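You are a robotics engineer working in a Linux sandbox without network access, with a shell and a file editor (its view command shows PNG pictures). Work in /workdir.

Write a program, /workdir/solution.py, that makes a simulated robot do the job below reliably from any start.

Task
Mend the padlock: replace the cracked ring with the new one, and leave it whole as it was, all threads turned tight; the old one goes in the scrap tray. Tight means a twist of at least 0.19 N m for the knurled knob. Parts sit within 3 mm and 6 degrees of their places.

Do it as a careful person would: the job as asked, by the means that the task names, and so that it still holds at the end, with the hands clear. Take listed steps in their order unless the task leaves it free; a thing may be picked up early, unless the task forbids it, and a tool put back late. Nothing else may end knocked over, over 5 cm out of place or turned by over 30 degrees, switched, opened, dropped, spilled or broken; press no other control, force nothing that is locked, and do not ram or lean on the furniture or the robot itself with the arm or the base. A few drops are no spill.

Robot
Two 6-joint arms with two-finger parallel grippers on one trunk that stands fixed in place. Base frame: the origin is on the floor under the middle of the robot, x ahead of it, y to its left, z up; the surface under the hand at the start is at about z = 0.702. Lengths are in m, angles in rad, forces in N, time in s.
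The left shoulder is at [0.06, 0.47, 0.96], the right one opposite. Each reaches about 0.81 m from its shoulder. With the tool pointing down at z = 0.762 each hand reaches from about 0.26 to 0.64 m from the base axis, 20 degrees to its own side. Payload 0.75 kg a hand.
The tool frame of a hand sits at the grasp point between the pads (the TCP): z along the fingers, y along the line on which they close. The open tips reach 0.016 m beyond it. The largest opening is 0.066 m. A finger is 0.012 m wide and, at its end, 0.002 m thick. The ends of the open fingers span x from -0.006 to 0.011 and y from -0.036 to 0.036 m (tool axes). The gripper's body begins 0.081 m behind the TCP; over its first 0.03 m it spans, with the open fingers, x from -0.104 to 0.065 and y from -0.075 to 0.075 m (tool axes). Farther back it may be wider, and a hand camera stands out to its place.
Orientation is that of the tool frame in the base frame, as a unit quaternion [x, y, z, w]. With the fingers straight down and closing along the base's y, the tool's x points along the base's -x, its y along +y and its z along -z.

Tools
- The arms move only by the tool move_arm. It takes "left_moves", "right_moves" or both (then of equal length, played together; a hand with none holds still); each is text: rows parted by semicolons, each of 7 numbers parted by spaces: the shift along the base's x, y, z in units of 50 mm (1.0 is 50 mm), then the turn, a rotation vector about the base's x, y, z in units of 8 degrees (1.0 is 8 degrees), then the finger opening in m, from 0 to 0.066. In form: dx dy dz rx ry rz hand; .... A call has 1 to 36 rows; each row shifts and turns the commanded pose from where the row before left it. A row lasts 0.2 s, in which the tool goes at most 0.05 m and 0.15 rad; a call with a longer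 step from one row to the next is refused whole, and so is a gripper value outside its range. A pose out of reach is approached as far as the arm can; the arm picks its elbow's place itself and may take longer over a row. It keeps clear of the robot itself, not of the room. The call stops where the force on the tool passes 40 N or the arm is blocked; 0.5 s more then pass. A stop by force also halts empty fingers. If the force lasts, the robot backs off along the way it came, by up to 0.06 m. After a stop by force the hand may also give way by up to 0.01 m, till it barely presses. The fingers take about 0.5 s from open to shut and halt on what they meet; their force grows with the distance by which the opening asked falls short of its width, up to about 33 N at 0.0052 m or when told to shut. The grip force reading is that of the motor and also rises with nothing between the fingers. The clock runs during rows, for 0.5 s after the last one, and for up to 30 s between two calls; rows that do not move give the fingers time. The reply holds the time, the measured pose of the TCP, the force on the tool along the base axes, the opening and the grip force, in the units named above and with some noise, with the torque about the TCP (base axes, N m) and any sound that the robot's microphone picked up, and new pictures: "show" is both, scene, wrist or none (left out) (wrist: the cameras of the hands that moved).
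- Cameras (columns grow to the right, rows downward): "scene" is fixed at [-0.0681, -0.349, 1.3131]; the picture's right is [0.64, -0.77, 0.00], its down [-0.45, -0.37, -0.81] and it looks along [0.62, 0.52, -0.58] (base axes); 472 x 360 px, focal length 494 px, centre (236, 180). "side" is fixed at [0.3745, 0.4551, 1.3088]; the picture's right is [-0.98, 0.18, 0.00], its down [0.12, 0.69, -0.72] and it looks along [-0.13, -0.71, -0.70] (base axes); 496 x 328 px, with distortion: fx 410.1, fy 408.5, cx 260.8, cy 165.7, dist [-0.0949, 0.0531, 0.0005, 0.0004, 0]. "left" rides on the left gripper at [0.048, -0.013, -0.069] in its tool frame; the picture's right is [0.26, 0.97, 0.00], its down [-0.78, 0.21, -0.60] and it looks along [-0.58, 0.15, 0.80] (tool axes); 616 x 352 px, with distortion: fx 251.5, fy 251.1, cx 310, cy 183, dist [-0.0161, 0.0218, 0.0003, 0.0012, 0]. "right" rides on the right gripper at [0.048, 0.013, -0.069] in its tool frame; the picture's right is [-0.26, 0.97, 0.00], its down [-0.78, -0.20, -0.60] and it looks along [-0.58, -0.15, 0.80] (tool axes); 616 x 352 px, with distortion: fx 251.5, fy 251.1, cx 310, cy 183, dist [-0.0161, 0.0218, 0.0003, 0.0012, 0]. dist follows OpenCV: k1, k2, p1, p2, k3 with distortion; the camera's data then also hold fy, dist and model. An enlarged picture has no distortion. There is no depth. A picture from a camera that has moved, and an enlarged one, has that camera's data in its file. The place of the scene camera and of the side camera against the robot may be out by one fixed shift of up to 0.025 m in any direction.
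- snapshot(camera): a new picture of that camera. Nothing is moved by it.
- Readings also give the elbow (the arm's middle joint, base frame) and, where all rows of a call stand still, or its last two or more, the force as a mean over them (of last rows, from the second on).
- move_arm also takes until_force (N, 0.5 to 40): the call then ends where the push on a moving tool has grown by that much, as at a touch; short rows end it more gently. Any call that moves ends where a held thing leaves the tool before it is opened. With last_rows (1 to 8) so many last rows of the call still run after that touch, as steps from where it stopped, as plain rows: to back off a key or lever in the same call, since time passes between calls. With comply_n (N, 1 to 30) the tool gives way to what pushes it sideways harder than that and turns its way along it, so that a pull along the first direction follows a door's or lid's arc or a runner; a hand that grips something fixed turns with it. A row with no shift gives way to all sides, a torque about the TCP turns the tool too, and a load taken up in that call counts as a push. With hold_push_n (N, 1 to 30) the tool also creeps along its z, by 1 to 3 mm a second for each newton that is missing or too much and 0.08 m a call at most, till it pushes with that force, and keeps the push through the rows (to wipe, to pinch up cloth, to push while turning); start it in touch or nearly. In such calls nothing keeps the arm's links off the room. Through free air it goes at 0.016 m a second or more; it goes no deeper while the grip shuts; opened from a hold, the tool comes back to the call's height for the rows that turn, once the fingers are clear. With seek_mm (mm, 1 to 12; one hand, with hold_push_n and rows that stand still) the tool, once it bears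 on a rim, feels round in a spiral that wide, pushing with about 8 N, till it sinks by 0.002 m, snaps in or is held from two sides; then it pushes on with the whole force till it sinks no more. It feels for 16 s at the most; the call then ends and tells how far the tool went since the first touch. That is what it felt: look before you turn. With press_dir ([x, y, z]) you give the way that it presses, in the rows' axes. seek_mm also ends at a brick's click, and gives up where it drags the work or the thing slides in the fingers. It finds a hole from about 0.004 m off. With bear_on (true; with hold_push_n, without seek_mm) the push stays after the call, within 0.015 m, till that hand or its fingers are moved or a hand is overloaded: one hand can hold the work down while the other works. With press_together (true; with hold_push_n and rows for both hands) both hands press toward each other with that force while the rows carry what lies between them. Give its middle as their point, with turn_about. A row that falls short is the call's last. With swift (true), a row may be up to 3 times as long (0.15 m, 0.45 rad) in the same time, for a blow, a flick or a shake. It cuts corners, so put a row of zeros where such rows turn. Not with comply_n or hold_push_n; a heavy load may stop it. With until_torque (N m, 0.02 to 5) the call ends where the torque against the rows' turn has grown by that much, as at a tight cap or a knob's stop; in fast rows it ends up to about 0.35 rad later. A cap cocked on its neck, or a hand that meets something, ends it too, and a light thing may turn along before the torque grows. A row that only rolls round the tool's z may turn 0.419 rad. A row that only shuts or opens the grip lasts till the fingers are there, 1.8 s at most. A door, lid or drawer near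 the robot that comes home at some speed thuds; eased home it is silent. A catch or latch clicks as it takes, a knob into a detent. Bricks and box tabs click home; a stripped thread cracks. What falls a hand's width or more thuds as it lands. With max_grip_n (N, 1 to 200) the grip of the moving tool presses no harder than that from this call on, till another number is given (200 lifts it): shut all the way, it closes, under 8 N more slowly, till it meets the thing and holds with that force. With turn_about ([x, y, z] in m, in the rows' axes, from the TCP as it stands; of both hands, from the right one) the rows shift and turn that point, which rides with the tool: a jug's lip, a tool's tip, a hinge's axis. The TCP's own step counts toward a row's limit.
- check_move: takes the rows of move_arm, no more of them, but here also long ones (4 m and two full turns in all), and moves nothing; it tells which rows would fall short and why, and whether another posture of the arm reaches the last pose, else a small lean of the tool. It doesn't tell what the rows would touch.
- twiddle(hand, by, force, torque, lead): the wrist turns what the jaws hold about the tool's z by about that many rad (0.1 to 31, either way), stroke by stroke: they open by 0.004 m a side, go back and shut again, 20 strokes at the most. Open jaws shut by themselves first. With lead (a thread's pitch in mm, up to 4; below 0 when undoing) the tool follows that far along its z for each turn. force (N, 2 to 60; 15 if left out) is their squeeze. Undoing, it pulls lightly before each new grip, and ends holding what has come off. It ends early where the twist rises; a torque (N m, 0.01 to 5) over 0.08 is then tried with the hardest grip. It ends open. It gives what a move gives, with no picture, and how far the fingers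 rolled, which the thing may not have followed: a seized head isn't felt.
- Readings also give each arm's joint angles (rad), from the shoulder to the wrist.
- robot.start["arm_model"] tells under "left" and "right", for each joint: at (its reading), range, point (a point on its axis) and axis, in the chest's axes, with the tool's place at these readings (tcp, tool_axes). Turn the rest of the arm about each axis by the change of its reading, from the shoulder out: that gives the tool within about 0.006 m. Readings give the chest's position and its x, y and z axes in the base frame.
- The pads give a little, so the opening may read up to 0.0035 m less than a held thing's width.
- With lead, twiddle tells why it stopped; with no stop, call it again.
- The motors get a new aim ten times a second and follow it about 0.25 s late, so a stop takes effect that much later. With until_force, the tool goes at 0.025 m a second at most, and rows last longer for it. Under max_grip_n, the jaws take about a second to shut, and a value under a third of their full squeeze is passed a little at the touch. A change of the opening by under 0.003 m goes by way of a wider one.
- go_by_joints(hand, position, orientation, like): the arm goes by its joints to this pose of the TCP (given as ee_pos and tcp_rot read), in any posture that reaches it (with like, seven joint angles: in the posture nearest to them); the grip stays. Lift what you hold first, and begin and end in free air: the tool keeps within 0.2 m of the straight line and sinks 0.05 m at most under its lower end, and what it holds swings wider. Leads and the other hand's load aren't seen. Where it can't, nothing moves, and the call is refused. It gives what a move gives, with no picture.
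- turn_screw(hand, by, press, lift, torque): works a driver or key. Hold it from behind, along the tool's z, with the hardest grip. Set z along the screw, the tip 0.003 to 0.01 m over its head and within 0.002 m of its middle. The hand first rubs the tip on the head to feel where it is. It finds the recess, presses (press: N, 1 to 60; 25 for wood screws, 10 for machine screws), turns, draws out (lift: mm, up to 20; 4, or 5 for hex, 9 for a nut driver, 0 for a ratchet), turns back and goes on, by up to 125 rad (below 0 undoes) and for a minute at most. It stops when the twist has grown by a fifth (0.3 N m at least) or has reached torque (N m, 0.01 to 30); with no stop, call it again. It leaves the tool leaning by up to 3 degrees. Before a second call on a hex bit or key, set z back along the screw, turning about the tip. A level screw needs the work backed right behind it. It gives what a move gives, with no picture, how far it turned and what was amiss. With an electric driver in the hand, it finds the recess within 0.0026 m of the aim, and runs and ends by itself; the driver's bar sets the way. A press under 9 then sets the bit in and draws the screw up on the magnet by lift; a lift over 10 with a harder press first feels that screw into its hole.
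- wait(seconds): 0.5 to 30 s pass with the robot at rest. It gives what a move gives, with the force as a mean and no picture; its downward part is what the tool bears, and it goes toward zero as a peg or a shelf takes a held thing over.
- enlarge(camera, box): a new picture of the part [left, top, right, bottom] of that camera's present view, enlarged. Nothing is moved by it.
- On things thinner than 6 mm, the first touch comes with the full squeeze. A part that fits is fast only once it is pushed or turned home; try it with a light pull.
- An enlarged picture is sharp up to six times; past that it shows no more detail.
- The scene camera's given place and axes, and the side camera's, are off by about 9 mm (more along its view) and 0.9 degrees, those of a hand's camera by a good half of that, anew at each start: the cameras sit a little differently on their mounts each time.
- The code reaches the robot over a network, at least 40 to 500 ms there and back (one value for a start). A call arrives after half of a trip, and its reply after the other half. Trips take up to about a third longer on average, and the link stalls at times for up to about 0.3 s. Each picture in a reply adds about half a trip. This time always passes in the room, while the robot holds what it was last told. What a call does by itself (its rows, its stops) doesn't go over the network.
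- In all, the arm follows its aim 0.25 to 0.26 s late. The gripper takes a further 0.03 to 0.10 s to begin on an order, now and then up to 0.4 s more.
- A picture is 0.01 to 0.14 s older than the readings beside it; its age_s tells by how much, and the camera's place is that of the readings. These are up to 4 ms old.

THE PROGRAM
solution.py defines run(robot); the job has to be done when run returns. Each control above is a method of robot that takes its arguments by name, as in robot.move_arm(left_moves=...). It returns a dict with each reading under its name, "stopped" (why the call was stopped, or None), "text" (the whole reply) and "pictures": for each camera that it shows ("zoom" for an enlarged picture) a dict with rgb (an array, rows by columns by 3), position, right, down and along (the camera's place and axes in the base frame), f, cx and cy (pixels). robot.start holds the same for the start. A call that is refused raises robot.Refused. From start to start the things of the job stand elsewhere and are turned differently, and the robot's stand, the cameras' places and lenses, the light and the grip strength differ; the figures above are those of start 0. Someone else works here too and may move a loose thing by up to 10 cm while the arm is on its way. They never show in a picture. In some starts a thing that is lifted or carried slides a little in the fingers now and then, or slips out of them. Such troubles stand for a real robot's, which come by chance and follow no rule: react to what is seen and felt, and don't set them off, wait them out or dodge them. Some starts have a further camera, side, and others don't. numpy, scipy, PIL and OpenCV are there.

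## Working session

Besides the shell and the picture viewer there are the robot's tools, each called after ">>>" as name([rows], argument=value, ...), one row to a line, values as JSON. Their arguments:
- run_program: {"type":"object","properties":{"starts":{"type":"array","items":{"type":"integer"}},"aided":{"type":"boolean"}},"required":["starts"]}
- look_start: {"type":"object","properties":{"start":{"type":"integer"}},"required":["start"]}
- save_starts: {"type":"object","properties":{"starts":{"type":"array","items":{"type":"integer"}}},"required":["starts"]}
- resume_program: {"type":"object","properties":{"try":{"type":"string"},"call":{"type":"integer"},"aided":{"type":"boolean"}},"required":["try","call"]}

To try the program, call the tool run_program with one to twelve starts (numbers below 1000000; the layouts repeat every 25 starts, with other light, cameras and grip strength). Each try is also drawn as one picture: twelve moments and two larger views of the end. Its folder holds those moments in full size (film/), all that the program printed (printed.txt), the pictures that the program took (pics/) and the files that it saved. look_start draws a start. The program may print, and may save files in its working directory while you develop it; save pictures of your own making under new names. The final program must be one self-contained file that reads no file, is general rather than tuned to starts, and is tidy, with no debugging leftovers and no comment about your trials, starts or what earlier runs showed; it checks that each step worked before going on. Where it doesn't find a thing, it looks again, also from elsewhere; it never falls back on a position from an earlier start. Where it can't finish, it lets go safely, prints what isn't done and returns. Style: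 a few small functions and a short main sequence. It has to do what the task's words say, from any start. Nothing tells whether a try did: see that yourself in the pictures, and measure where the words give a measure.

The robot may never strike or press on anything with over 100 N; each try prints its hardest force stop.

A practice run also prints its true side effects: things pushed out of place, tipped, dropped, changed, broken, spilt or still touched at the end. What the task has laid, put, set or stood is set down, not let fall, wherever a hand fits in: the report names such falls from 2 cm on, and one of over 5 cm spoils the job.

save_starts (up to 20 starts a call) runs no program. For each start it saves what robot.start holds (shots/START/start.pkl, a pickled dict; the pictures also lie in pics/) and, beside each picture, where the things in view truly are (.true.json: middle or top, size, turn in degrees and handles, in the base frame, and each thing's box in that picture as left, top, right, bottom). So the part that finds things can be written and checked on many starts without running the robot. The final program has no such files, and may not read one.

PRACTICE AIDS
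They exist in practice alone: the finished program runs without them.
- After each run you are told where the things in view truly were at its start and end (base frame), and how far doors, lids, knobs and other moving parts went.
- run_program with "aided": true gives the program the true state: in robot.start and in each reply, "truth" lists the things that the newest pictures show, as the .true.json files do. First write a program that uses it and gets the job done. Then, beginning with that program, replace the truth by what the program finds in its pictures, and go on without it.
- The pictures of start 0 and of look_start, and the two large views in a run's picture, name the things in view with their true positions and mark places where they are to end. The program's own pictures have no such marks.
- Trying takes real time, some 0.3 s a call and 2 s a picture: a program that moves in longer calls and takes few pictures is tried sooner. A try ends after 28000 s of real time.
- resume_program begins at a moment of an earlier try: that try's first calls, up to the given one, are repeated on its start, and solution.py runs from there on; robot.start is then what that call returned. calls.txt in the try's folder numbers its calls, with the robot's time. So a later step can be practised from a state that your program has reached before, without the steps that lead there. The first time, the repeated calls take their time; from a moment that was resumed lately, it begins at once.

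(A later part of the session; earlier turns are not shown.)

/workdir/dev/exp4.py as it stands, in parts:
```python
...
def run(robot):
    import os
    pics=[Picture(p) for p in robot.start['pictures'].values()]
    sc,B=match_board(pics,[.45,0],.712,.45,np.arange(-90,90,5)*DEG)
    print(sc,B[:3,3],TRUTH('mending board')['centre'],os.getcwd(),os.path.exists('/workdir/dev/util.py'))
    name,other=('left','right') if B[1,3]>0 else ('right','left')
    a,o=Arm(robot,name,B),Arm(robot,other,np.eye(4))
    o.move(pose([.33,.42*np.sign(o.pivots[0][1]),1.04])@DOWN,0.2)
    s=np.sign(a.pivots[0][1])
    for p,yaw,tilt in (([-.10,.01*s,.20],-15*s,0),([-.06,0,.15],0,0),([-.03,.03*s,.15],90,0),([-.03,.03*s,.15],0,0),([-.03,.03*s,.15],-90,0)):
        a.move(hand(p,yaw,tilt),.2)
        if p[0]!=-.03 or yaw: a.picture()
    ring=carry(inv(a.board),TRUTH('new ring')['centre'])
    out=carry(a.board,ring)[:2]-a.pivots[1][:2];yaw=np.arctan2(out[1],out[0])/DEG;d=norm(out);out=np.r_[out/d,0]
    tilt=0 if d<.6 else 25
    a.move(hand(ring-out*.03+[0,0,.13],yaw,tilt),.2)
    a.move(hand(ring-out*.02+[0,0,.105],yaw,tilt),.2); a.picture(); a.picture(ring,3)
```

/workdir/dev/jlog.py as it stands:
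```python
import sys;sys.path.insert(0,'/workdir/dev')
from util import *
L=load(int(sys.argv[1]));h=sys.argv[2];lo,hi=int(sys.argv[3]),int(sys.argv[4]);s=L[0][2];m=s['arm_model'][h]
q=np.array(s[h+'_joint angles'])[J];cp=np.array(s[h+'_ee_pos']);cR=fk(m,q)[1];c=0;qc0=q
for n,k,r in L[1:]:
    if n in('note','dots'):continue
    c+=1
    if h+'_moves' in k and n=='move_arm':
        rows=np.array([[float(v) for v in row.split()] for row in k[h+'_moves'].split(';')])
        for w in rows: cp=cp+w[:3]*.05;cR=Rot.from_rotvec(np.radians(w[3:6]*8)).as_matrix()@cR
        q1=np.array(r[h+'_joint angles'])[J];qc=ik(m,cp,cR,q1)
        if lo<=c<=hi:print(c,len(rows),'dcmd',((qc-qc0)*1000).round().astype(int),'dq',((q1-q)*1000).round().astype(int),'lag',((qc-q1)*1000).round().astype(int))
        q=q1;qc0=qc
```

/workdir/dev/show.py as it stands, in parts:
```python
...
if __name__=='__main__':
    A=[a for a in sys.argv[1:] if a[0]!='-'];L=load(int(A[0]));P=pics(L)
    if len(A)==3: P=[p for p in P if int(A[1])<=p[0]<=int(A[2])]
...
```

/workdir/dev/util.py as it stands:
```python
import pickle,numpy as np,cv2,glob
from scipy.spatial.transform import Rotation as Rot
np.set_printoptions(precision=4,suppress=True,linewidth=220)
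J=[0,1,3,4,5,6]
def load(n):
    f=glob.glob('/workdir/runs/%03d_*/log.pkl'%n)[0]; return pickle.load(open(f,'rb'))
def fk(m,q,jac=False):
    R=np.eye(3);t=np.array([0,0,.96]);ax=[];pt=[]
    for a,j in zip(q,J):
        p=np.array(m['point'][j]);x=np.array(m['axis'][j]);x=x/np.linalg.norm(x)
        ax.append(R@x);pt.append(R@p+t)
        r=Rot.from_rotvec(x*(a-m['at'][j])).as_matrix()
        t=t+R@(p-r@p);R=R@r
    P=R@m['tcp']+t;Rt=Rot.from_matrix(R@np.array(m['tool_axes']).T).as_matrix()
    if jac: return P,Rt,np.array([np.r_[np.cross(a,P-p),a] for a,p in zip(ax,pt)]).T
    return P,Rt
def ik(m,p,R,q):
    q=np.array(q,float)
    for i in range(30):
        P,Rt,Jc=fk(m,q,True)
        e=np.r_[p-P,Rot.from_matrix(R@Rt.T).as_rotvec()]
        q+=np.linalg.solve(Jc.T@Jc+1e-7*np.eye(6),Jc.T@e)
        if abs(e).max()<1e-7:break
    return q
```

>>> run_program(starts=[0,1,4,6,8,11,14,18,19,20,21,23], aided=true)

```text
start 0: the program ran to its end; ended at 24 s after 14 calls; force stops 0; side effects: none; picture: runs/006_start0/film.png
truly, at the start (base frame, m): letter ring middle [0.425, -0.05, 0.73], turned -90.0 degrees; letter ring middle [0.425, -0.05, 0.742], turned -90.0 degrees; letter ring middle [0.425, -0.05, 0.754], turned -90.0 degrees; new ring middle [0.365, -0.038, 0.718], turned 169.0 degrees; end plate middle [0.444, -0.05, 0.777], turned -90.0 degrees; knurled knob middle [0.425, -0.05, 0.792], turned -90.0 degrees; cracked ring middle [0.425, -0.05, 0.766], turned -90.0 degrees; scrap top [0.408, 0.053, 0.716], turned -151.0 degrees; scrap tray middle [0.408, 0.053, 0.723], turned -151.0 degrees; padlock frame middle [0.444, -0.05, 0.751], turned -90.0 degrees; mending board middle [0.425, -0.05, 0.711], turned -90.0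 degrees; large screwdriver middle [0.791, -0.185, 0.955], turned 96.0 degrees
truly, at the end (base frame, m): letter ring middle [0.425, -0.05, 0.73], turned -90.0 degrees; letter ring middle [0.425, -0.05, 0.742], turned -90.0 degrees; letter ring middle [0.425, -0.05, 0.754], turned -90.0 degrees; new ring middle [0.365, -0.038, 0.718], turned 169.0 degrees; end plate middle [0.444, -0.05, 0.777], turned -90.0 degrees; knurled knob middle [0.425, -0.05, 0.792], turned -90.0 degrees; cracked ring middle [0.425, -0.05, 0.766], turned -90.0 degrees; scrap top [0.408, 0.053, 0.716], turned -151.0 degrees; padlock frame middle [0.444, -0.05, 0.751], turned -90.0 degrees; mending board middle [0.425, -0.05, 0.711], turned -90.0 degrees; scrap tray middle [0.408, 0.053, 0.723], turned -151.0 degrees; spanner middle [0.34, 0.65, 0.706], turned -10.0 degrees; steel tray middle [0.61, 0.425, 0.716], turned -88.0 degrees
0.82779473 [ 0.43  -0.055  0.712] [0.425, -0.05, 0.711] /workdir/runs/006_start0 True

start 1: the program ran to its end; ended at 22 s after 14 calls; force stops 0; side effects: none; picture: runs/006_start1/film.png
truly, at the start (base frame, m): letter ring middle [0.425, 0.0, 0.73], turned -90.0 degrees; letter ring middle [0.425, 0.0, 0.742], turned -90.0 degrees; letter ring middle [0.425, 0.0, 0.754], turned -90.0 degrees; new ring middle [0.36, -0.062, 0.718], turned 83.0 degrees; end plate middle [0.444, 0.0, 0.777], turned -90.0 degrees; knurled knob middle [0.425, 0.0, 0.792], turned -90.0 degrees; cracked ring middle [0.425, 0.0, 0.766], turned -90.0 degrees; scrap top [0.32, 0.063, 0.713], turned 97.0 degrees; scrap tray middle [0.318, 0.063, 0.72], turned 97.0 degrees; padlock frame middle [0.444, 0.0, 0.751], turned -90.0 degrees; mending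 board middle [0.425, 0.0, 0.711], turned -90.0 degrees; thin screwdriver middle [0.777, 0.07, 0.949], turned 70.0 degrees
truly, at the end (base frame, m): letter ring middle [0.425, 0.0, 0.73], turned -90.0 degrees; letter ring middle [0.425, 0.0, 0.742], turned -90.0 degrees; letter ring middle [0.425, 0.0, 0.754], turned -90.0 degrees; new ring middle [0.36, -0.062, 0.718], turned 83.0 degrees; end plate middle [0.444, 0.0, 0.777], turned -90.0 degrees; knurled knob middle [0.425, 0.0, 0.792], turned -90.0 degrees; cracked ring middle [0.425, 0.0, 0.766], turned -90.0 degrees; scrap top [0.32, 0.063, 0.713], turned 97.0 degrees; padlock frame middle [0.444, 0.0, 0.751], turned -90.0 degrees; mending board middle [0.425, 0.0, 0.711], turned -90.0 degrees; scrap tray middle [0.318, 0.063, 0.72], turned 97.0 degrees
1.0155168 [0.43  0.02  0.712] [0.425, 0.0, 0.711] /workdir/runs/006_start1 True

start 4: the program ran to its end; ended at 26 s after 14 calls; force stops 0; side effects: none; picture: runs/006_start4/film.png
truly, at the start (base frame, m): letter ring middle [0.475, 0.1, 0.73], turned -90.0 degrees; letter ring middle [0.475, 0.1, 0.742], turned -90.0 degrees; letter ring middle [0.475, 0.1, 0.754], turned -90.0 degrees; new ring middle [0.531, 0.239, 0.718], turned 159.0 degrees; end plate middle [0.494, 0.1, 0.777], turned -90.0 degrees; knurled knob middle [0.475, 0.1, 0.792], turned -90.0 degrees; cracked ring middle [0.475, 0.1, 0.766], turned -90.0 degrees; scrap top [0.381, 0.09, 0.715], turned -53.0 degrees; scrap tray middle [0.38, 0.09, 0.722], turned -53.0 degrees; padlock frame middle [0.494, 0.1, 0.751], turned -90.0 degrees; mending board middle [0.475, 0.1, 0.711], turned -90.0 degrees
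truly, at the end (base frame, m): letter ring middle [0.475, 0.1, 0.73], turned -90.0 degrees; letter ring middle [0.475, 0.1, 0.742], turned -90.0 degrees; letter ring middle [0.475, 0.1, 0.754], turned -90.0 degrees; new ring middle [0.531, 0.239, 0.718], turned 159.0 degrees; end plate middle [0.494, 0.1, 0.777], turned -90.0 degrees; knurled knob middle [0.475, 0.1, 0.792], turned -90.0 degrees; cracked ring middle [0.475, 0.1, 0.766], turned -90.0 degrees; scrap top [0.381, 0.09, 0.715], turned -53.0 degrees; padlock frame middle [0.494, 0.1, 0.751], turned -90.0 degrees; mending board middle [0.475, 0.1, 0.711], turned -90.0 degrees; scrap tray middle [0.38, 0.09, 0.722], turned -53.0 degrees; striped rag middle [0.87, 0.22, 0.956], its own corners [[0.837, 0.402, 0.942], [0.798, 0.094, 0.942], [0.966, 0.107, 0.942], [0.984, 0.294, 0.942]], 60% lying open; steel tray middle [0.66, 0.575, 0.716], turned -88.0 degrees; short screwdriver middle [0.865, 0.096, 0.951], turned 78.0 degrees; studded bracket middle [0.866, 0.01, 0.956], turned -87.0 degrees
0.5991584 [0.46  0.12  0.712] [0.475, 0.1, 0.711] /workdir/runs/006_start4 True

start 6: the program ran to its end; ended at 23 s after 14 calls; force stops 0; side effects: none; picture: runs/006_start6/film.png
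truly, at the start (base frame, m): letter ring middle [0.525, 0.1, 0.73], turned -90.0 degrees; letter ring middle [0.525, 0.1, 0.742], turned -90.0 degrees; letter ring middle [0.525, 0.1, 0.754], turned -90.0 degrees; new ring middle [0.427, 0.326, 0.708], turned -7.0 degrees; end plate middle [0.544, 0.1, 0.777], turned -90.0 degrees; knurled knob middle [0.525, 0.1, 0.792], turned -90.0 degrees; cracked ring middle [0.525, 0.1, 0.766], turned -90.0 degrees; scrap top [0.47, 0.18, 0.716], turned 90.0 degrees; scrap tray middle [0.47, 0.18, 0.723], turned 90.0 degrees; padlock frame middle [0.544, 0.1, 0.751], turned -90.0 degrees; mending board middle [0.525, 0.1, 0.711], turned -90.0 degrees
truly, at the end (base frame, m): letter ring middle [0.525, 0.1, 0.73], turned -90.0 degrees; letter ring middle [0.525, 0.1, 0.742], turned -90.0 degrees; letter ring middle [0.525, 0.1, 0.754], turned -90.0 degrees; new ring middle [0.427, 0.326, 0.708], turned -7.0 degrees; end plate middle [0.544, 0.1, 0.777], turned -90.0 degrees; knurled knob middle [0.525, 0.1, 0.792], turned -90.0 degrees; cracked ring middle [0.525, 0.1, 0.766], turned -90.0 degrees; scrap top [0.47, 0.18, 0.716], turned 90.0 degrees; scrap tray middle [0.47, 0.18, 0.723], turned 90.0 degrees; padlock frame middle [0.544, 0.1, 0.751], turned -90.0 degrees; mending board middle [0.525, 0.1, 0.711], turned -90.0 degrees; steel tray middle [0.71, 0.575, 0.716], turned -88.0 degrees
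0.62588626 [0.51  0.11  0.712] [0.525, 0.1, 0.711] /workdir/runs/006_start6 True

start 8: the program ran to its end; ended at 24 s after 14 calls; force stops 0; side effects: none; picture: runs/006_start8/film.png
truly, at the start (base frame, m): letter ring middle [0.475, -0.05, 0.73], turned -90.0 degrees; letter ring middle [0.475, -0.05, 0.742], turned -90.0 degrees; letter ring middle [0.475, -0.05, 0.754], turned -90.0 degrees; new ring middle [0.409, 0.083, 0.718], turned 92.0 degrees; end plate middle [0.494, -0.05, 0.777], turned -90.0 degrees; knurled knob middle [0.475, -0.05, 0.792], turned -90.0 degrees; cracked ring middle [0.475, -0.05, 0.766], turned -90.0 degrees; scrap top [0.496, -0.147, 0.716], turned -54.0 degrees; scrap tray middle [0.496, -0.147, 0.723], turned -54.0 degrees; padlock frame middle [0.494, -0.05, 0.751], turned -90.0 degrees; mending board middle [0.475, -0.05, 0.711], turned -90.0 degrees
truly, at the end (base frame, m): letter ring middle [0.475, -0.05, 0.73], turned -90.0 degrees; letter ring middle [0.475, -0.05, 0.742], turned -90.0 degrees; letter ring middle [0.475, -0.05, 0.754], turned -90.0 degrees; new ring middle [0.409, 0.083, 0.718], turned 92.0 degrees; end plate middle [0.494, -0.05, 0.777], turned -90.0 degrees; knurled knob middle [0.475, -0.05, 0.792], turned -90.0 degrees; cracked ring middle [0.475, -0.05, 0.766], turned -90.0 degrees; scrap top [0.496, -0.147, 0.716], turned -54.0 degrees; padlock frame middle [0.494, -0.05, 0.751], turned -90.0 degrees; mending board middle [0.475, -0.05, 0.711], turned -90.0 degrees; scrap tray middle [0.496, -0.147, 0.723], turned -54.0 degrees; spanner middle [0.39, 0.65, 0.706], turned -10.0 degrees
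0.7169794 [ 0.46  -0.05   0.712] [0.475, -0.05, 0.711] /workdir/runs/006_start8 True

start 11: the program ran to its end; ended at 22 s after 14 calls; force stops 0; side effects: none; picture: runs/006_start11/film.png
truly, at the start (base frame, m): letter ring middle [0.475, 0.05, 0.73], turned -90.0 degrees; letter ring middle [0.475, 0.05, 0.742], turned -90.0 degrees; letter ring middle [0.475, 0.05, 0.754], turned -90.0 degrees; new ring middle [0.574, 0.009, 0.713], turned 26.0 degrees; end plate middle [0.494, 0.05, 0.777], turned -90.0 degrees; knurled knob middle [0.475, 0.05, 0.792], turned -90.0 degrees; cracked ring middle [0.475, 0.05, 0.766], turned -90.0 degrees; scrap top [0.466, 0.183, 0.716], turned -167.0 degrees; scrap tray middle [0.466, 0.183, 0.723], turned -167.0 degrees; padlock frame middle [0.494, 0.05, 0.751], turned -90.0 degrees; mending board middle [0.475, 0.05, 0.711], turned -90.0 degrees; steel tray middle [0.66, 0.525, 0.716], turned -88.0 degrees
truly, at the end (base frame, m): letter ring middle [0.475, 0.05, 0.73], turned -90.0 degrees; letter ring middle [0.475, 0.05, 0.742], turned -90.0 degrees; letter ring middle [0.475, 0.05, 0.754], turned -90.0 degrees; new ring middle [0.574, 0.009, 0.713], turned 26.0 degrees; end plate middle [0.494, 0.05, 0.777], turned -90.0 degrees; knurled knob middle [0.475, 0.05, 0.792], turned -90.0 degrees; cracked ring middle [0.475, 0.05, 0.766], turned -90.0 degrees; scrap top [0.466, 0.183, 0.716], turned -167.0 degrees; padlock frame middle [0.494, 0.05, 0.751], turned -90.0 degrees; mending board middle [0.475, 0.05, 0.711], turned -90.0 degrees; scrap tray middle [0.466, 0.183, 0.723], turned -167.0 degrees; short screwdriver middle [0.865, 0.046, 0.951], turned 78.0 degrees; studded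 bracket middle [0.866, -0.04, 0.956], turned -87.0 degrees; large screwdriver middle [0.841, -0.085, 0.955], turned 96.0 degrees; striped rag middle [0.87, 0.17, 0.956], its own corners [[0.837, 0.352, 0.942], [0.798, 0.044, 0.942], [0.966, 0.057, 0.942], [0.984, 0.244, 0.942]], 60% lying open; studded bracket middle [0.918, -0.011, 0.956], turned -71.0 degrees
0.65338933 [ 0.48  -0.02   0.712] [0.475, 0.05, 0.711] /workdir/runs/006_start11 True

start 14: the program ran to its end; ended at 22 s after 14 calls; force stops 0; side effects: none; picture: runs/006_start14/film.png
truly, at the start (base frame, m): letter ring middle [0.425, 0.15, 0.73], turned -90.0 degrees; letter ring middle [0.425, 0.15, 0.742], turned -90.0 degrees; letter ring middle [0.425, 0.15, 0.754], turned -90.0 degrees; new ring middle [0.346, 0.266, 0.718], turned 176.0 degrees; end plate middle [0.444, 0.15, 0.777], turned -90.0 degrees; knurled knob middle [0.425, 0.15, 0.792], turned -90.0 degrees; cracked ring middle [0.425, 0.15, 0.766], turned -90.0 degrees; scrap top [0.443, 0.06, 0.716], turned 13.0 degrees; scrap tray middle [0.443, 0.06, 0.723], turned 13.0 degrees; padlock frame middle [0.444, 0.15, 0.751], turned -90.0 degrees; mending board middle [0.425, 0.15, 0.711], turned -90.0 degrees; striped rag middle [0.82, 0.27, 0.956], its own corners [[0.787, 0.452, 0.942], [0.748, 0.144, 0.942], [0.916, 0.157, 0.942], [0.934, 0.344, 0.942]], 60% lying open; steel tray middle [0.61, 0.625, 0.716], turned -88.0 degrees; short screwdriver middle [0.815, 0.146, 0.951], turned 78.0 degrees; large screwdriver middle [0.791, 0.015, 0.955], turned 96.0 degrees
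truly, at the end (base frame, m): letter ring middle [0.425, 0.15, 0.73], turned -90.0 degrees; letter ring middle [0.425, 0.15, 0.742], turned -90.0 degrees; letter ring middle [0.425, 0.15, 0.754], turned -90.0 degrees; new ring middle [0.346, 0.266, 0.718], turned 176.0 degrees; end plate middle [0.444, 0.15, 0.777], turned -90.0 degrees; knurled knob middle [0.425, 0.15, 0.792], turned -90.0 degrees; cracked ring middle [0.425, 0.15, 0.766], turned -90.0 degrees; scrap top [0.443, 0.06, 0.716], turned 13.0 degrees; padlock frame middle [0.444, 0.15, 0.751], turned -90.0 degrees; mending board middle [0.425, 0.15, 0.711], turned -90.0 degrees; scrap tray middle [0.443, 0.06, 0.723], turned 13.0 degrees
0.6704883 [0.43  0.14  0.712] [0.425, 0.15, 0.711] /workdir/runs/006_start14 True

start 18: the program ran to its end; ended at 24 s after 14 calls; force stops 0; side effects: none; picture: runs/006_start18/film.png
truly, at the start (base frame, m): letter ring middle [0.475, -0.05, 0.73], turned -90.0 degrees; letter ring middle [0.475, -0.05, 0.742], turned -90.0 degrees; letter ring middle [0.475, -0.05, 0.754], turned -90.0 degrees; new ring middle [0.487, 0.074, 0.718], turned 23.0 degrees; end plate middle [0.494, -0.05, 0.777], turned -90.0 degrees; knurled knob middle [0.475, -0.05, 0.792], turned -90.0 degrees; cracked ring middle [0.475, -0.05, 0.766], turned -90.0 degrees; scrap top [0.475, -0.165, 0.716], turned -90.0 degrees; padlock frame middle [0.494, -0.05, 0.751], turned -90.0 degrees; mending board middle [0.475, -0.05, 0.711], turned -90.0 degrees; scrap tray middle [0.475, -0.165, 0.723], turned -90.0 degrees; large screwdriver middle [0.841, -0.185, 0.955], turned 96.0 degrees
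truly, at the end (base frame, m): letter ring middle [0.475, -0.05, 0.73], turned -90.0 degrees; letter ring middle [0.475, -0.05, 0.742], turned -90.0 degrees; letter ring middle [0.475, -0.05, 0.754], turned -90.0 degrees; new ring middle [0.487, 0.074, 0.718], turned 23.0 degrees; end plate middle [0.494, -0.05, 0.777], turned -90.0 degrees; knurled knob middle [0.475, -0.05, 0.792], turned -90.0 degrees; cracked ring middle [0.475, -0.05, 0.766], turned -90.0 degrees; scrap top [0.475, -0.165, 0.716], turned -90.0 degrees; padlock frame middle [0.494, -0.05, 0.751], turned -90.0 degrees; mending board middle [0.475, -0.05, 0.711], turned -90.0 degrees; scrap tray middle [0.475, -0.165, 0.723], turned -90.0 degrees; spanner middle [0.39, 0.65, 0.706], turned -10.0 degrees; striped rag middle [0.87, 0.07, 0.956], its own corners [[0.837, 0.252, 0.942], [0.798, -0.056, 0.942], [0.966, -0.043, 0.942], [0.984, 0.144, 0.942]], 60% lying open; short screwdriver middle [0.865, -0.054, 0.951], turned 78.0 degrees; steel tray middle [0.66, 0.425, 0.716], turned -88.0 degrees
0.6345009 [ 0.47  -0.025  0.712] [0.475, -0.05, 0.711] /workdir/runs/006_start18 True

start 19: the program ran to its end; ended at 23 s after 14 calls; force stops 0; side effects: none; picture: runs/006_start19/film.png
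truly, at the start (base frame, m): letter ring middle [0.425, 0.1, 0.73], turned -90.0 degrees; letter ring middle [0.425, 0.1, 0.742], turned -90.0 degrees; letter ring middle [0.425, 0.1, 0.754], turned -90.0 degrees; new ring middle [0.331, 0.199, 0.714], turned 129.0 degrees; end plate middle [0.444, 0.1, 0.777], turned -90.0 degrees; knurled knob middle [0.425, 0.1, 0.792], turned -90.0 degrees; cracked ring middle [0.425, 0.1, 0.766], turned -90.0 degrees; scrap top [0.426, 0.013, 0.716], turned 91.0 degrees; scrap tray middle [0.426, 0.013, 0.723], turned 91.0 degrees; padlock frame middle [0.444, 0.1, 0.751], turned -90.0 degrees; mending board middle [0.425, 0.1, 0.711], turned -90.0 degrees; large screwdriver middle [0.791, -0.035, 0.955], turned 96.0 degrees
truly, at the end (base frame, m): letter ring middle [0.425, 0.1, 0.73], turned -90.0 degrees; letter ring middle [0.425, 0.1, 0.742], turned -90.0 degrees; letter ring middle [0.425, 0.1, 0.754], turned -90.0 degrees; new ring middle [0.331, 0.199, 0.714], turned 129.0 degrees; end plate middle [0.444, 0.1, 0.777], turned -90.0 degrees; knurled knob middle [0.425, 0.1, 0.792], turned -90.0 degrees; cracked ring middle [0.425, 0.1, 0.766], turned -90.0 degrees; scrap top [0.426, 0.013, 0.716], turned 91.0 degrees; padlock frame middle [0.444, 0.1, 0.751], turned -90.0 degrees; mending board middle [0.425, 0.1, 0.711], turned -90.0 degrees; scrap tray middle [0.426, 0.013, 0.723], turned 91.0 degrees
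0.8352106 [0.43  0.095 0.712] [0.425, 0.1, 0.711] /workdir/runs/006_start19 True

start 20: the program ran to its end; ended at 21 s after 14 calls; force stops 0; side effects: none; picture: runs/006_start20/film.png
truly, at the start (base frame, m): letter ring middle [0.475, 0.05, 0.73], turned -90.0 degrees; letter ring middle [0.475, 0.05, 0.742], turned -90.0 degrees; letter ring middle [0.475, 0.05, 0.754], turned -90.0 degrees; new ring middle [0.482, 0.226, 0.715], turned -139.0 degrees; end plate middle [0.494, 0.05, 0.777], turned -90.0 degrees; knurled knob middle [0.475, 0.05, 0.792], turned -90.0 degrees; cracked ring middle [0.475, 0.05, 0.766], turned -90.0 degrees; scrap top [0.475, -0.065, 0.716], turned -90.0 degrees; padlock frame middle [0.494, 0.05, 0.751], turned -90.0 degrees; mending board middle [0.475, 0.05, 0.711], turned -90.0 degrees; scrap tray middle [0.475, -0.065, 0.723], turned -90.0 degrees
truly, at the end (base frame, m): letter ring middle [0.475, 0.05, 0.73], turned -90.0 degrees; letter ring middle [0.475, 0.05, 0.742], turned -90.0 degrees; letter ring middle [0.475, 0.05, 0.754], turned -90.0 degrees; new ring middle [0.482, 0.226, 0.715], turned -139.0 degrees; end plate middle [0.494, 0.05, 0.777], turned -90.0 degrees; knurled knob middle [0.475, 0.05, 0.792], turned -90.0 degrees; cracked ring middle [0.475, 0.05, 0.766], turned -90.0 degrees; scrap top [0.475, -0.065, 0.716], turned -90.0 degrees; padlock frame middle [0.494, 0.05, 0.751], turned -90.0 degrees; mending board middle [0.475, 0.05, 0.711], turned -90.0 degrees; scrap tray middle [0.475, -0.065, 0.723], turned -90.0 degrees; steel tray middle [0.66, 0.525, 0.716], turned -88.0 degrees; striped rag middle [0.87, 0.17, 0.956], its own corners [[0.837, 0.352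, 0.942], [0.798, 0.044, 0.942], [0.966, 0.057, 0.942], [0.984, 0.244, 0.942]], 60% lying open
0.7814178 [0.47  0.055 0.712] [0.475, 0.05, 0.711] /workdir/runs/006_start20 True

start 21: the program ran to its end; ended at 21 s after 14 calls; force stops 0; side effects: none; picture: runs/006_start21/film.png
truly, at the start (base frame, m): letter ring middle [0.475, 0.05, 0.73], turned -90.0 degrees; letter ring middle [0.475, 0.05, 0.742], turned -90.0 degrees; letter ring middle [0.475, 0.05, 0.754], turned -90.0 degrees; new ring middle [0.383, 0.112, 0.715], turned -57.0 degrees; end plate middle [0.494, 0.05, 0.777], turned -90.0 degrees; knurled knob middle [0.475, 0.05, 0.792], turned -90.0 degrees; cracked ring middle [0.475, 0.05, 0.766], turned -90.0 degrees; scrap top [0.475, -0.065, 0.716], turned -90.0 degrees; scrap tray middle [0.475, -0.065, 0.723], turned -90.0 degrees; padlock frame middle [0.494, 0.05, 0.751], turned -90.0 degrees; mending board middle [0.475, 0.05, 0.711], turned -90.0 degrees
truly, at the end (base frame, m): letter ring middle [0.475, 0.05, 0.73], turned -90.0 degrees; letter ring middle [0.475, 0.05, 0.742], turned -90.0 degrees; letter ring middle [0.475, 0.05, 0.754], turned -90.0 degrees; new ring middle [0.383, 0.112, 0.715], turned -57.0 degrees; end plate middle [0.494, 0.05, 0.777], turned -90.0 degrees; knurled knob middle [0.475, 0.05, 0.792], turned -90.0 degrees; cracked ring middle [0.475, 0.05, 0.766], turned -90.0 degrees; scrap top [0.475, -0.065, 0.716], turned -90.0 degrees; padlock frame middle [0.494, 0.05, 0.751], turned -90.0 degrees; mending board middle [0.475, 0.05, 0.711], turned -90.0 degrees; scrap tray middle [0.475, -0.065, 0.723], turned -90.0 degrees
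0.63526297 [0.48  0.075 0.712] [0.475, 0.05, 0.711] /workdir/runs/006_start21 True

start 23: the program ran to its end; ended at 23 s after 14 calls; force stops 0; side effects: none; picture: runs/006_start23/film.png
truly, at the start (base frame, m): letter ring middle [0.425, 0.0, 0.73], turned -90.0 degrees; letter ring middle [0.425, 0.0, 0.742], turned -90.0 degrees; letter ring middle [0.425, 0.0, 0.754], turned -90.0 degrees; new ring middle [0.523, 0.05, 0.713], turned -119.0 degrees; end plate middle [0.444, 0.0, 0.777], turned -90.0 degrees; knurled knob middle [0.425, 0.0, 0.792], turned -90.0 degrees; cracked ring middle [0.425, 0.0, 0.766], turned -90.0 degrees; scrap top [0.365, 0.133, 0.716], turned -2.0 degrees; scrap tray middle [0.365, 0.133, 0.723], turned -2.0 degrees; padlock frame middle [0.444, 0.0, 0.751], turned -90.0 degrees; mending board middle [0.425, 0.0, 0.711], turned -90.0 degrees; steel tray middle [0.61, 0.475, 0.716], turned -88.0 degrees; striped rag middle [0.82, 0.12, 0.956], its own corners [[0.787, 0.302, 0.942], [0.748, -0.006, 0.942], [0.916, 0.007, 0.942], [0.934, 0.194, 0.942]], 60% lying open; cable lock middle [0.864, 0.274, 0.951], turned -98.0 degrees
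truly, at the end (base frame, m): letter ring middle [0.425, 0.0, 0.73], turned -90.0 degrees; letter ring middle [0.425, 0.0, 0.742], turned -90.0 degrees; letter ring middle [0.425, 0.0, 0.754], turned -90.0 degrees; new ring middle [0.523, 0.05, 0.713], turned -119.0 degrees; end plate middle [0.444, 0.0, 0.777], turned -90.0 degrees; knurled knob middle [0.425, 0.0, 0.792], turned -90.0 degrees; cracked ring middle [0.425, 0.0, 0.766], turned -90.0 degrees; scrap top [0.365, 0.133, 0.716], turned -2.0 degrees; padlock frame middle [0.444, 0.0, 0.751], turned -90.0 degrees; mending board middle [0.425, 0.0, 0.711], turned -90.0 degrees; scrap tray middle [0.365, 0.133, 0.723], turned -2.0 degrees; striped rag middle [0.82, 0.12, 0.956], its own corners [[0.787, 0.302, 0.942], [0.748, -0.006, 0.942], [0.916, 0.007, 0.942], [0.934, 0.194, 0.942]], 60% lying open; spanner middle [0.34, 0.7, 0.706], turned -10.0 degrees; steel tray middle [0.61, 0.475, 0.716], turned -88.0 degrees; cable lock middle [0.864, 0.274, 0.951], turned -98.0 degrees
0.6752042 [ 0.44  -0.015  0.712] [0.425, 0.0, 0.711] /workdir/runs/006_start23 True
```

```bash
ls /workdir/runs
```

```text
003_start0
004_start2
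005_start7
006_start0
006_start1
006_start11
006_start14
006_start18
006_start19
006_start20
006_start21
006_start23
006_start4
006_start6
006_start8
```

```bash
cd /workdir && ls -l --time-style=full-iso runs/006*/log.pkl | awk '{print $7,$9}' | sort; python3 - <<'E'
import re
s=open('dev/util.py').read()
s=s.replace("""    f=glob.glob('/workdir/runs/%03d_*/log.pkl'%n)[0]; return pickle.load(open(f,'rb'))""","""    n=str(n).split('.');f=glob.glob('/workdir/runs/%03d_%s/log.pkl'%(int(n[0]),'start'+n[1] if n[1:] else '*'))[0]; return pickle.load(open(f,'rb'))""")
s+='''
def tile(T,n,out='/workdir/v/a.png',sc=1):
    H=max(t.shape[0] for t in T);W=max(t.shape[1] for t in T);U=[]
    for t in T:
        u=np.zeros((H,W,3),np.uint8);u[:t.shape[0],:t.shape[1]]=t if t.ndim==3 else t[...,None];U.append(u)
    while len(U)%n:U.append(U[0]*0)
    im=np.vstack([np.hstack(U[i:i+n]) for i in range(0,len(U),n)])
    cv2.imwrite(out,cv2.resize(im,None,fx=sc,fy=sc,interpolation=cv2.INTER_AREA if sc<1 else cv2.INTER_LINEAR))
def label(im,s):
    im=np.ascontiguousarray(im);cv2.putText(im,str(s),(5,18),0,.6,(0,255,255),2);return im
'''
open('dev/util.py','w').write(s)
for f in('log','show'):
    s=open(f'dev/{f}.py').read().replace('load(int(A[0]))','load(A[0])');open(f'dev/{f}.py','w').write(s)
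s=open('dev/jlog.py').read().replace('load(int(sys.argv[1]))','load(sys.argv[1])');open('dev/jlog.py','w').write(s)
import sys;sys.path.insert(0,'dev')
from util import *
T=[]
for st in (0,1,4,6,8,11,14,18):
    L=load('6.%d'%st)
    T+=[label(r['pictures']['zoom']['rgb'][...,::-1],st) for n,k,r in L if n=='enlarge']
tile(T,6,sc=.52)
E
```

```text
22:00:29.865503125 runs/006_start14/log.pkl
22:00:32.545503005 runs/006_start11/log.pkl
22:00:33.665502954 runs/006_start4/log.pkl
22:00:34.941502897 runs/006_start8/log.pkl
22:01:10.529501299 runs/006_start21/log.pkl
22:01:14.154655814 runs/006_start19/log.pkl
22:01:19.726115859 runs/006_start23/log.pkl
22:01:19.793500883 runs/006_start0/log.pkl
22:01:48.053499614 runs/006_start18/log.pkl
22:01:48.205499607 runs/006_start1/log.pkl
22:01:49.173499563 runs/006_start20/log.pkl
22:01:49.849499533 runs/006_start6/log.pkl
```

View /workdir/v/a.png

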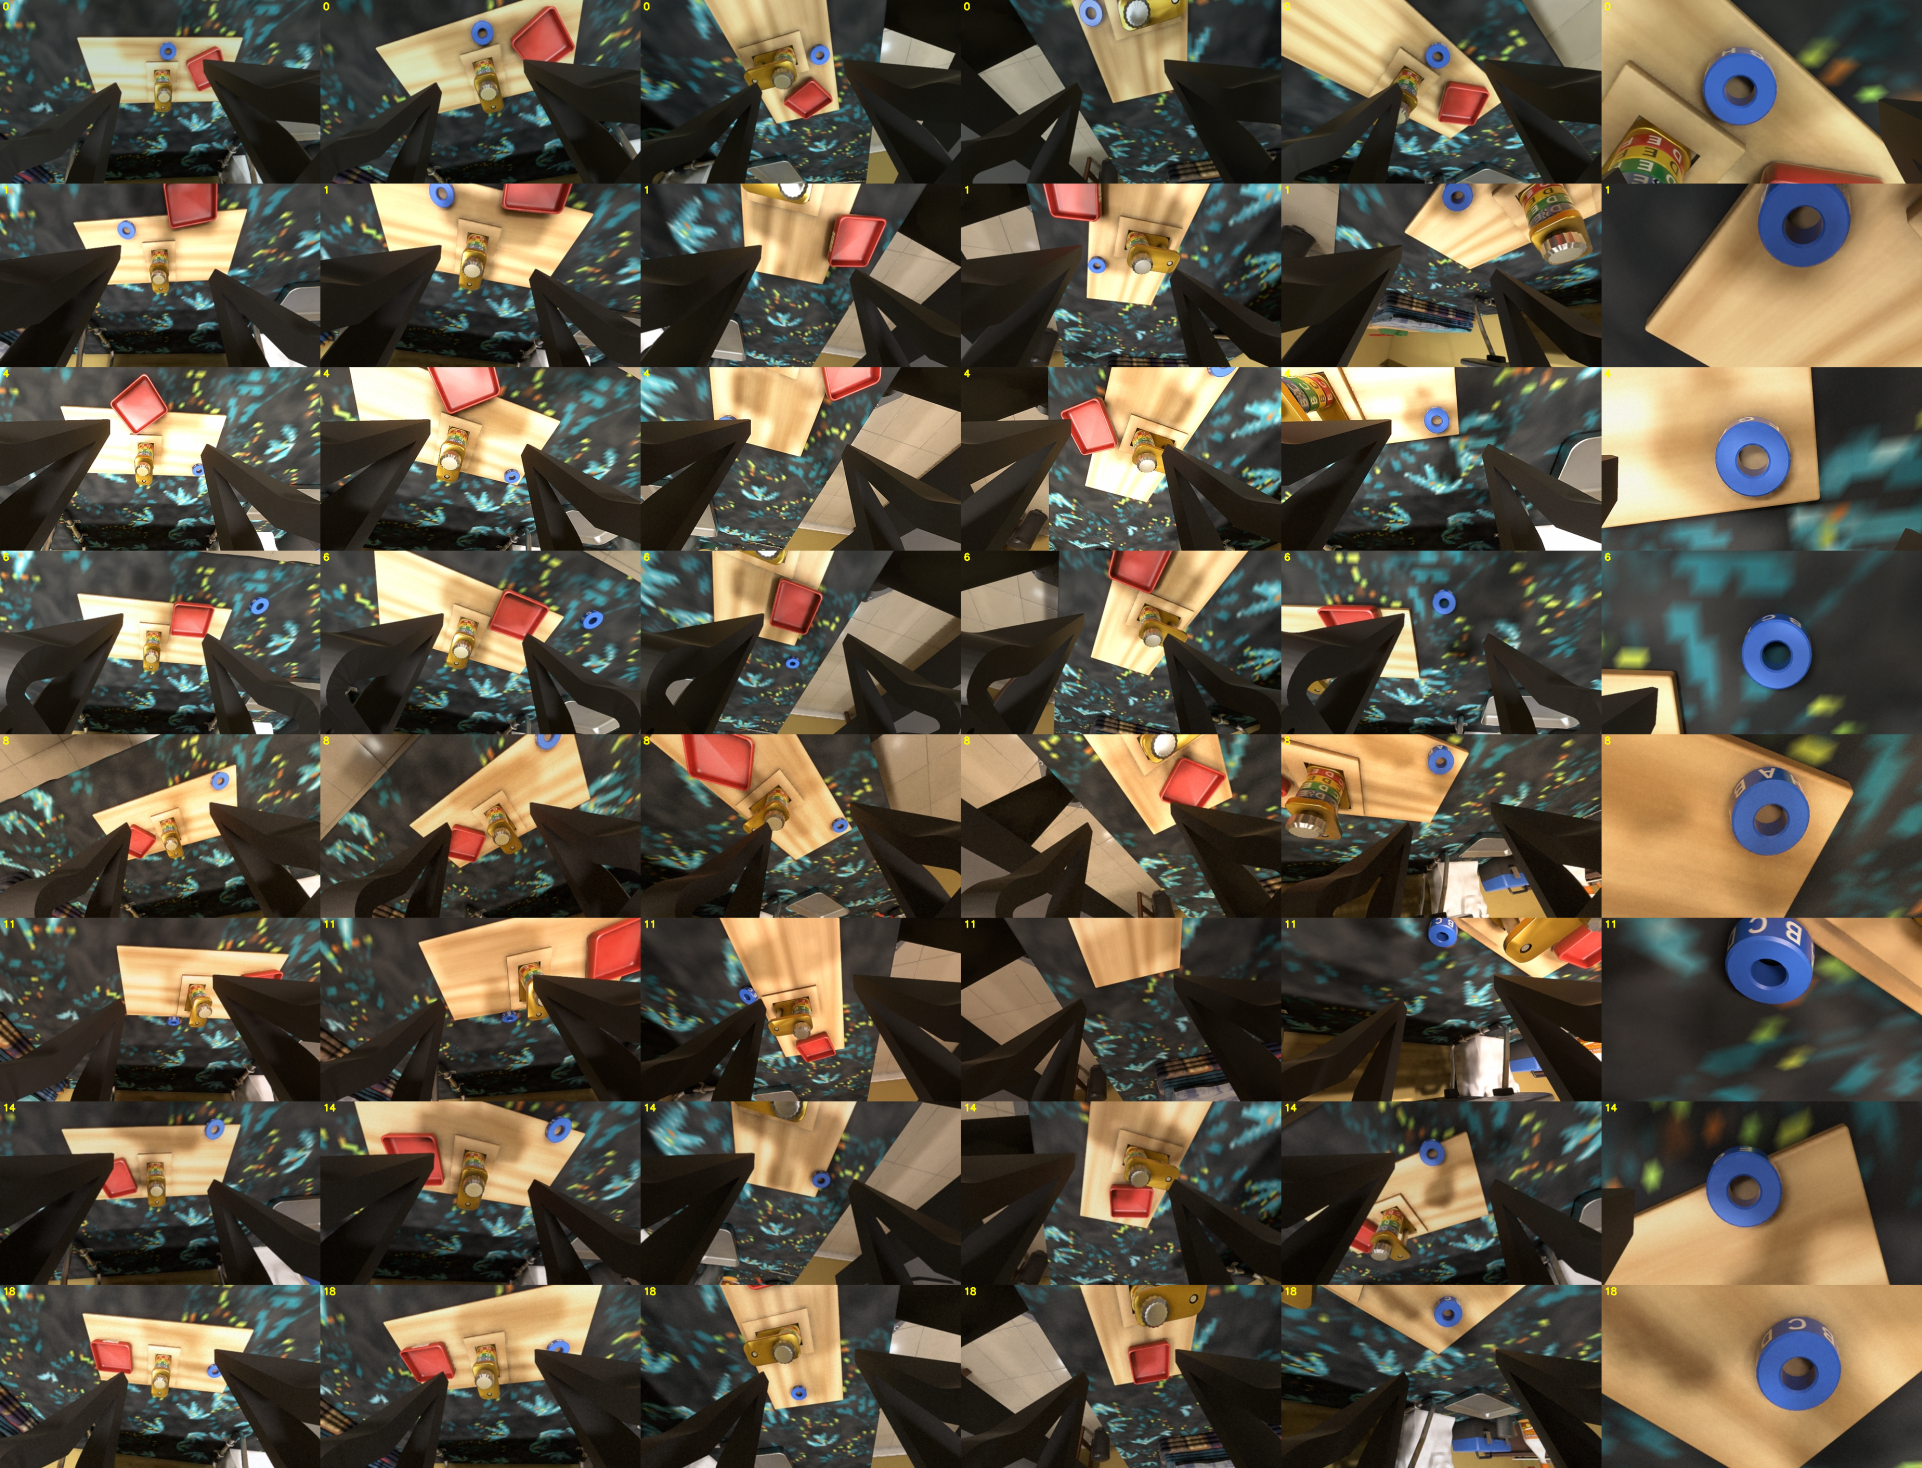

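```bash
cd /workdir && cat > b1.py <<'E'
import sys;sys.path.insert(0,'/workdir/dev')
from util import *
from scipy.optimize import least_squares
runs=['4']+['6.%d'%s for s in (0,1,4,6,8,11,14,18,19,20,21,23)]
D=[]
for ri,run in enumerate(runs):
    L=load(run);s=L[0][2];h='left' if sum('left_moves' in k for n,k,r in L)>2 else 'right';m=s['arm_model'][h]
    q=np.array(s[h+'_joint angles'])[J];cp=np.array(s[h+'_ee_pos']);cR=fk(m,q)[1]
    for n,k,r in L[1:]:
        if n=='move_arm' and h+'_moves' in k:
            rows=np.array([[float(v) for v in row.split()] for row in k[h+'_moves'].split(';')])
            q1=np.array(r[h+'_joint angles'])[J];Q=[]
            for i,w in enumerate(rows):
                cp=cp+w[:3]*.05;cR=Rot.from_rotvec(np.radians(w[3:6]*8)).as_matrix()@cR
                if i>=len(rows)-2:Q.append(ik(m,cp,cR,q1))
            if len(rows)>=3: D.append((ri,h,m,q1,Q[1]-q1,np.tanh((Q[1]-Q[0])/.002)))
def feats(d,c):
    ri,h,m,q,lag,sg=d;P,R,Jc=fk(m,q,True);p=R@(c*[1,1 if h=='right' else -1,1])
    return (Jc[:3]+np.cross(Jc[3:].T,p).T)[2]
def res(x,full=False):
    F=np.array([feats(d,x[:3]) for d in D]);S=np.array([d[5] for d in D]);Y=np.array([d[4] for d in D]);I=np.array([d[0] for d in D])
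    r=Y-F*x[3:9]-S*x[9:15]
    C=np.array([np.median(r[I==i],0) for i in range(len(runs))]) if full else np.array([r[I==i].mean(0) for i in range(len(runs))])
    r=r-C[I]
    return (r,C,I) if full else np.r_[r.ravel(),x[0]-.06]
o=least_squares(res,np.r_[.06,.013,-.07,np.ones(6)*.1,np.ones(6)*.005],loss='soft_l1',f_scale=.003)
print(o.x);r,C,I=res(o.x,True);print(r.std(0)*1000);print((C*1000).round());
for i in (0,1,2,3): print((r[I==i]*1000).round().T)
E
python3 b1.py
```

```text
[ 0.0795 -0.0612 -0.2946  0.1     0.1116 -0.2143  0.2228  0.3147 -0.1079  0.0056  0.0151  0.0125  0.0032  0.0034  0.0017]
[ 6.5327  8.7599 11.0845  3.966   8.0853  9.8138]
[[  2.  47. -58.   1. -19.   3.]
 [  2.  47. -62.  -0. -18.   4.]
 [ -1.  50. -61.  -1. -20.   3.]
 [ -1.  32. -43.   1. -26.   0.]
 [ -4.  41. -53.   4. -23.  -3.]
 [  1.  38. -59.   0. -20.   1.]
 [  4.  40. -36.  -5. -36.   4.]
 [ -5.  37. -45.   5. -30.  -7.]
 [ -1.  52. -66.   3. -16.   2.]
 [ -3.  42. -46.  -1. -27.   3.]
 [  1.  45. -46.   1. -30.   1.]
 [ -5.  37. -47.   2. -26.   0.]
 [  1.  47. -55.  -2. -25.   3.]]
[[  3.   1.  -2.   8.   4.  -4. -17.  -2.  -2.   0.   2. -12. -10.  -1.   6.   7.   7.  -8.   0.]
 [  0.   4.   9. -26. -24.   3.   8. -13.   2. -24.  15.  12. -21. -23.  -2.   3.  -5. -22.   7.]
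 [ -7.  -3. -11.  22.  22.   1.  -3.   2.  15.  -2. -18. -15.  -5.  25.  23.   0.  16.   8.  -8.]
 [  0.   0.  -2.  -0.  -2.  -0.  -8.   6.   2.   2.  -2.  -1.   3.   3.   3.  -3.  -7.   3.   5.]
 [ -9. -12.  10.  -5. -10.  -6.  -0.   7.   9.   8.   3.   3.   0. -14.  -6.   7.  -7.   1.   2.]
 [ -2.  -5.   7.  21.  12. -10. -13.   0.   5.  11.   0. -16. -11.  -5.   5.   5.  19.  -1.  -5.]]
[[  0.  -1.   7.  -0. -12.   4.]
 [  0.  -1.  -7.   7.  -0.   9.]
 [  1.  -2.   1.  -6.  -1.   6.]
 [ -1.   1.  -1.   4.   2.  -5.]
 [  1.   5.  -8.   3.  -1.  -6.]
 [ -2.   1.  10.  -1. -14.   5.]]
[[ -3.   3.  -4.  -3.   8.   4.]
 [  1.   1. -12.   7.  -1.  -7.]
 [-10.  -5.  11.  -4.  12.   4.]
 [  2.  -1.   1.  -3.   4. -21.]
 [  7.   8.  -4.   4. -13.  -9.]
 [ -1.   1.  -9. -13.   1.  38.]]
[[ -0.   0.  -7.  -4.  11.   6.]
 [  0.  -0.  -2.   3.  21.  -1.]
 [ -0.   7. -12.   5.  -8.   0.]
 [  1.  -2.  -1.  -1.   4.   2.]
 [ -3.  -8.  11.  -1.   6.   1.]
 [  3.  -3. -10. -12.   8.  10.]]
```

```bash
cd /workdir && cat >> b1.py <<'E'
print('----')
S=np.array([d[5] for d in D]);Y=np.array([d[4] for d in D]);I=np.array([d[0] for d in D]);Q=np.array([d[3] for d in D])
F0=np.array([feats(d,np.zeros(3)) for d in D]);Fs=[np.array([feats(d,e) for d in D])-F0 for e in np.eye(3)]
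for j in (3,4,5,1,2):
    A=np.c_[Fs[0][:,j],Fs[1][:,j],Fs[2][:,j],S[:,j],np.ones(len(D)),Q[:,j],F0[:,j]*(j<3)]
    x=np.linalg.lstsq(A,Y[:,j],rcond=None)[0];print(j,x,(Y[:,j]-A@x).std())
for i in range(1,13): print(np.round(Q[I==i,5],1),np.round(Y[I==i,5]*1000),np.round(Y[I==i,3]*1000),np.round(Y[I==i,4]*1000))
E
python3 b1.py | sed -n '/----/,$p'
```

```text
----
3 [ 0.0182 -0.014  -0.0381  0.003   0.0001  0.0212  0.    ] 0.004778483102776311
4 [ 0.0251 -0.0194 -0.0216  0.0036 -0.0126 -0.0088  0.    ] 0.009137169652971025
5 [  0.1307   0.0197 192.1506   0.0072   0.0059  -0.0081   0.    ] 0.006692648713308349
1 [ 0.0122 -0.0091 -0.0355  0.0133  0.0452  0.031   0.1606] 0.008898242096709578
2 [-0.0198  0.0169  0.056   0.0093 -0.0244  0.0015 -0.1158] 0.012744884208511753
[ 0.7  0.9 -0.7  0.8  2.4 -0. ] [ 1.  7. 12.  5. -8.  7.] [ -1.   8. -23.   5.  26. -17.] [ 11.  14. -20.  17. -27.  -1.]
[ 0.7  1.   2.5  0.9 -0.7 -0. ] [  1.   6.  -4. -11.   2.  46.] [  3.   7.  22.   3. -22. -38.] [ 21.  16. -35.  15. -25.   2.]
[ 0.7  0.9  2.4  0.8 -0.8  0.1] [  4.  -1.  -8. -13.   6.  12.] [ -1.   5.  18.   6. -19. -11.] [  7.  -7. -22.   7. -16.   5.]
[ 0.6  0.8  2.3  0.8 -0.8  0.1] [ -4.   1.  -8. -19.  -0.  16.] [  4.  12.  22.   7. -18. -12.] [ 11.  10. -36.   9. -14.  -5.]
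[ 1.1  1.3 -0.4  1.2  2.8  0.5] [ 6. -0.  5.  7. -1. -3.] [  7.  14. -16.  10.  18.   1.] [  5.   4.  -1.   9. -40.  19.]
[ 0.7  0.9 -0.8  0.8  2.4 -0. ] [-5.  4.  5. 10.  3. 18.] [ -5.  -3. -24.  -4.  28. -29.] [ -3.   7. -61.  13. -37.  -4.]
[ 0.6  0.8  2.3  0.7 -0.9 -0. ] [ -5.  -6.  -5. -12.  12.  20.] [  6.  16.  22.  12. -23. -11.] [ -8.  -4. -40.   3.  -6.  -5.]
[ 0.7  0.9 -0.7  0.8  2.4 -0. ] [ 3.  5.  2.  5. -3.  2.] [  3.  11. -21.  11.  22.  -4.] [ 15.  25.  -9.  20. -53.  23.]
[ 0.7  0.9  2.4  0.8 -0.8 -0. ] [ -4.   9. -12. -10.  14.  22.] [ -5.  -1.  24.   6. -22. -19.] [ -1.  -1. -24.  10. -23. -15.]
[ 0.6  0.9  2.4  0.8 -0.8 -0. ] [-3.  5. -8. -9.  2. 19.] [ -2.   5.  24.   4. -23. -20.] [ 18.  17. -41.  -1. -32.  -6.]
[ 0.6  0.8  2.3  0.8 -0.8 -0. ] [  2.   2.  -5. -16.   4.  28.] [ -2.   6.  24.  10. -22. -21.] [  6.  15. -32.   6. -22.   1.]
[ 1.   1.2 -0.4  1.2  2.7  0.4] [ 6.  4.  3.  6.  0. -1.] [  3.  13. -20.   6.  20. -11.] [  6.   2. -14.   6. -54.  18.]
```

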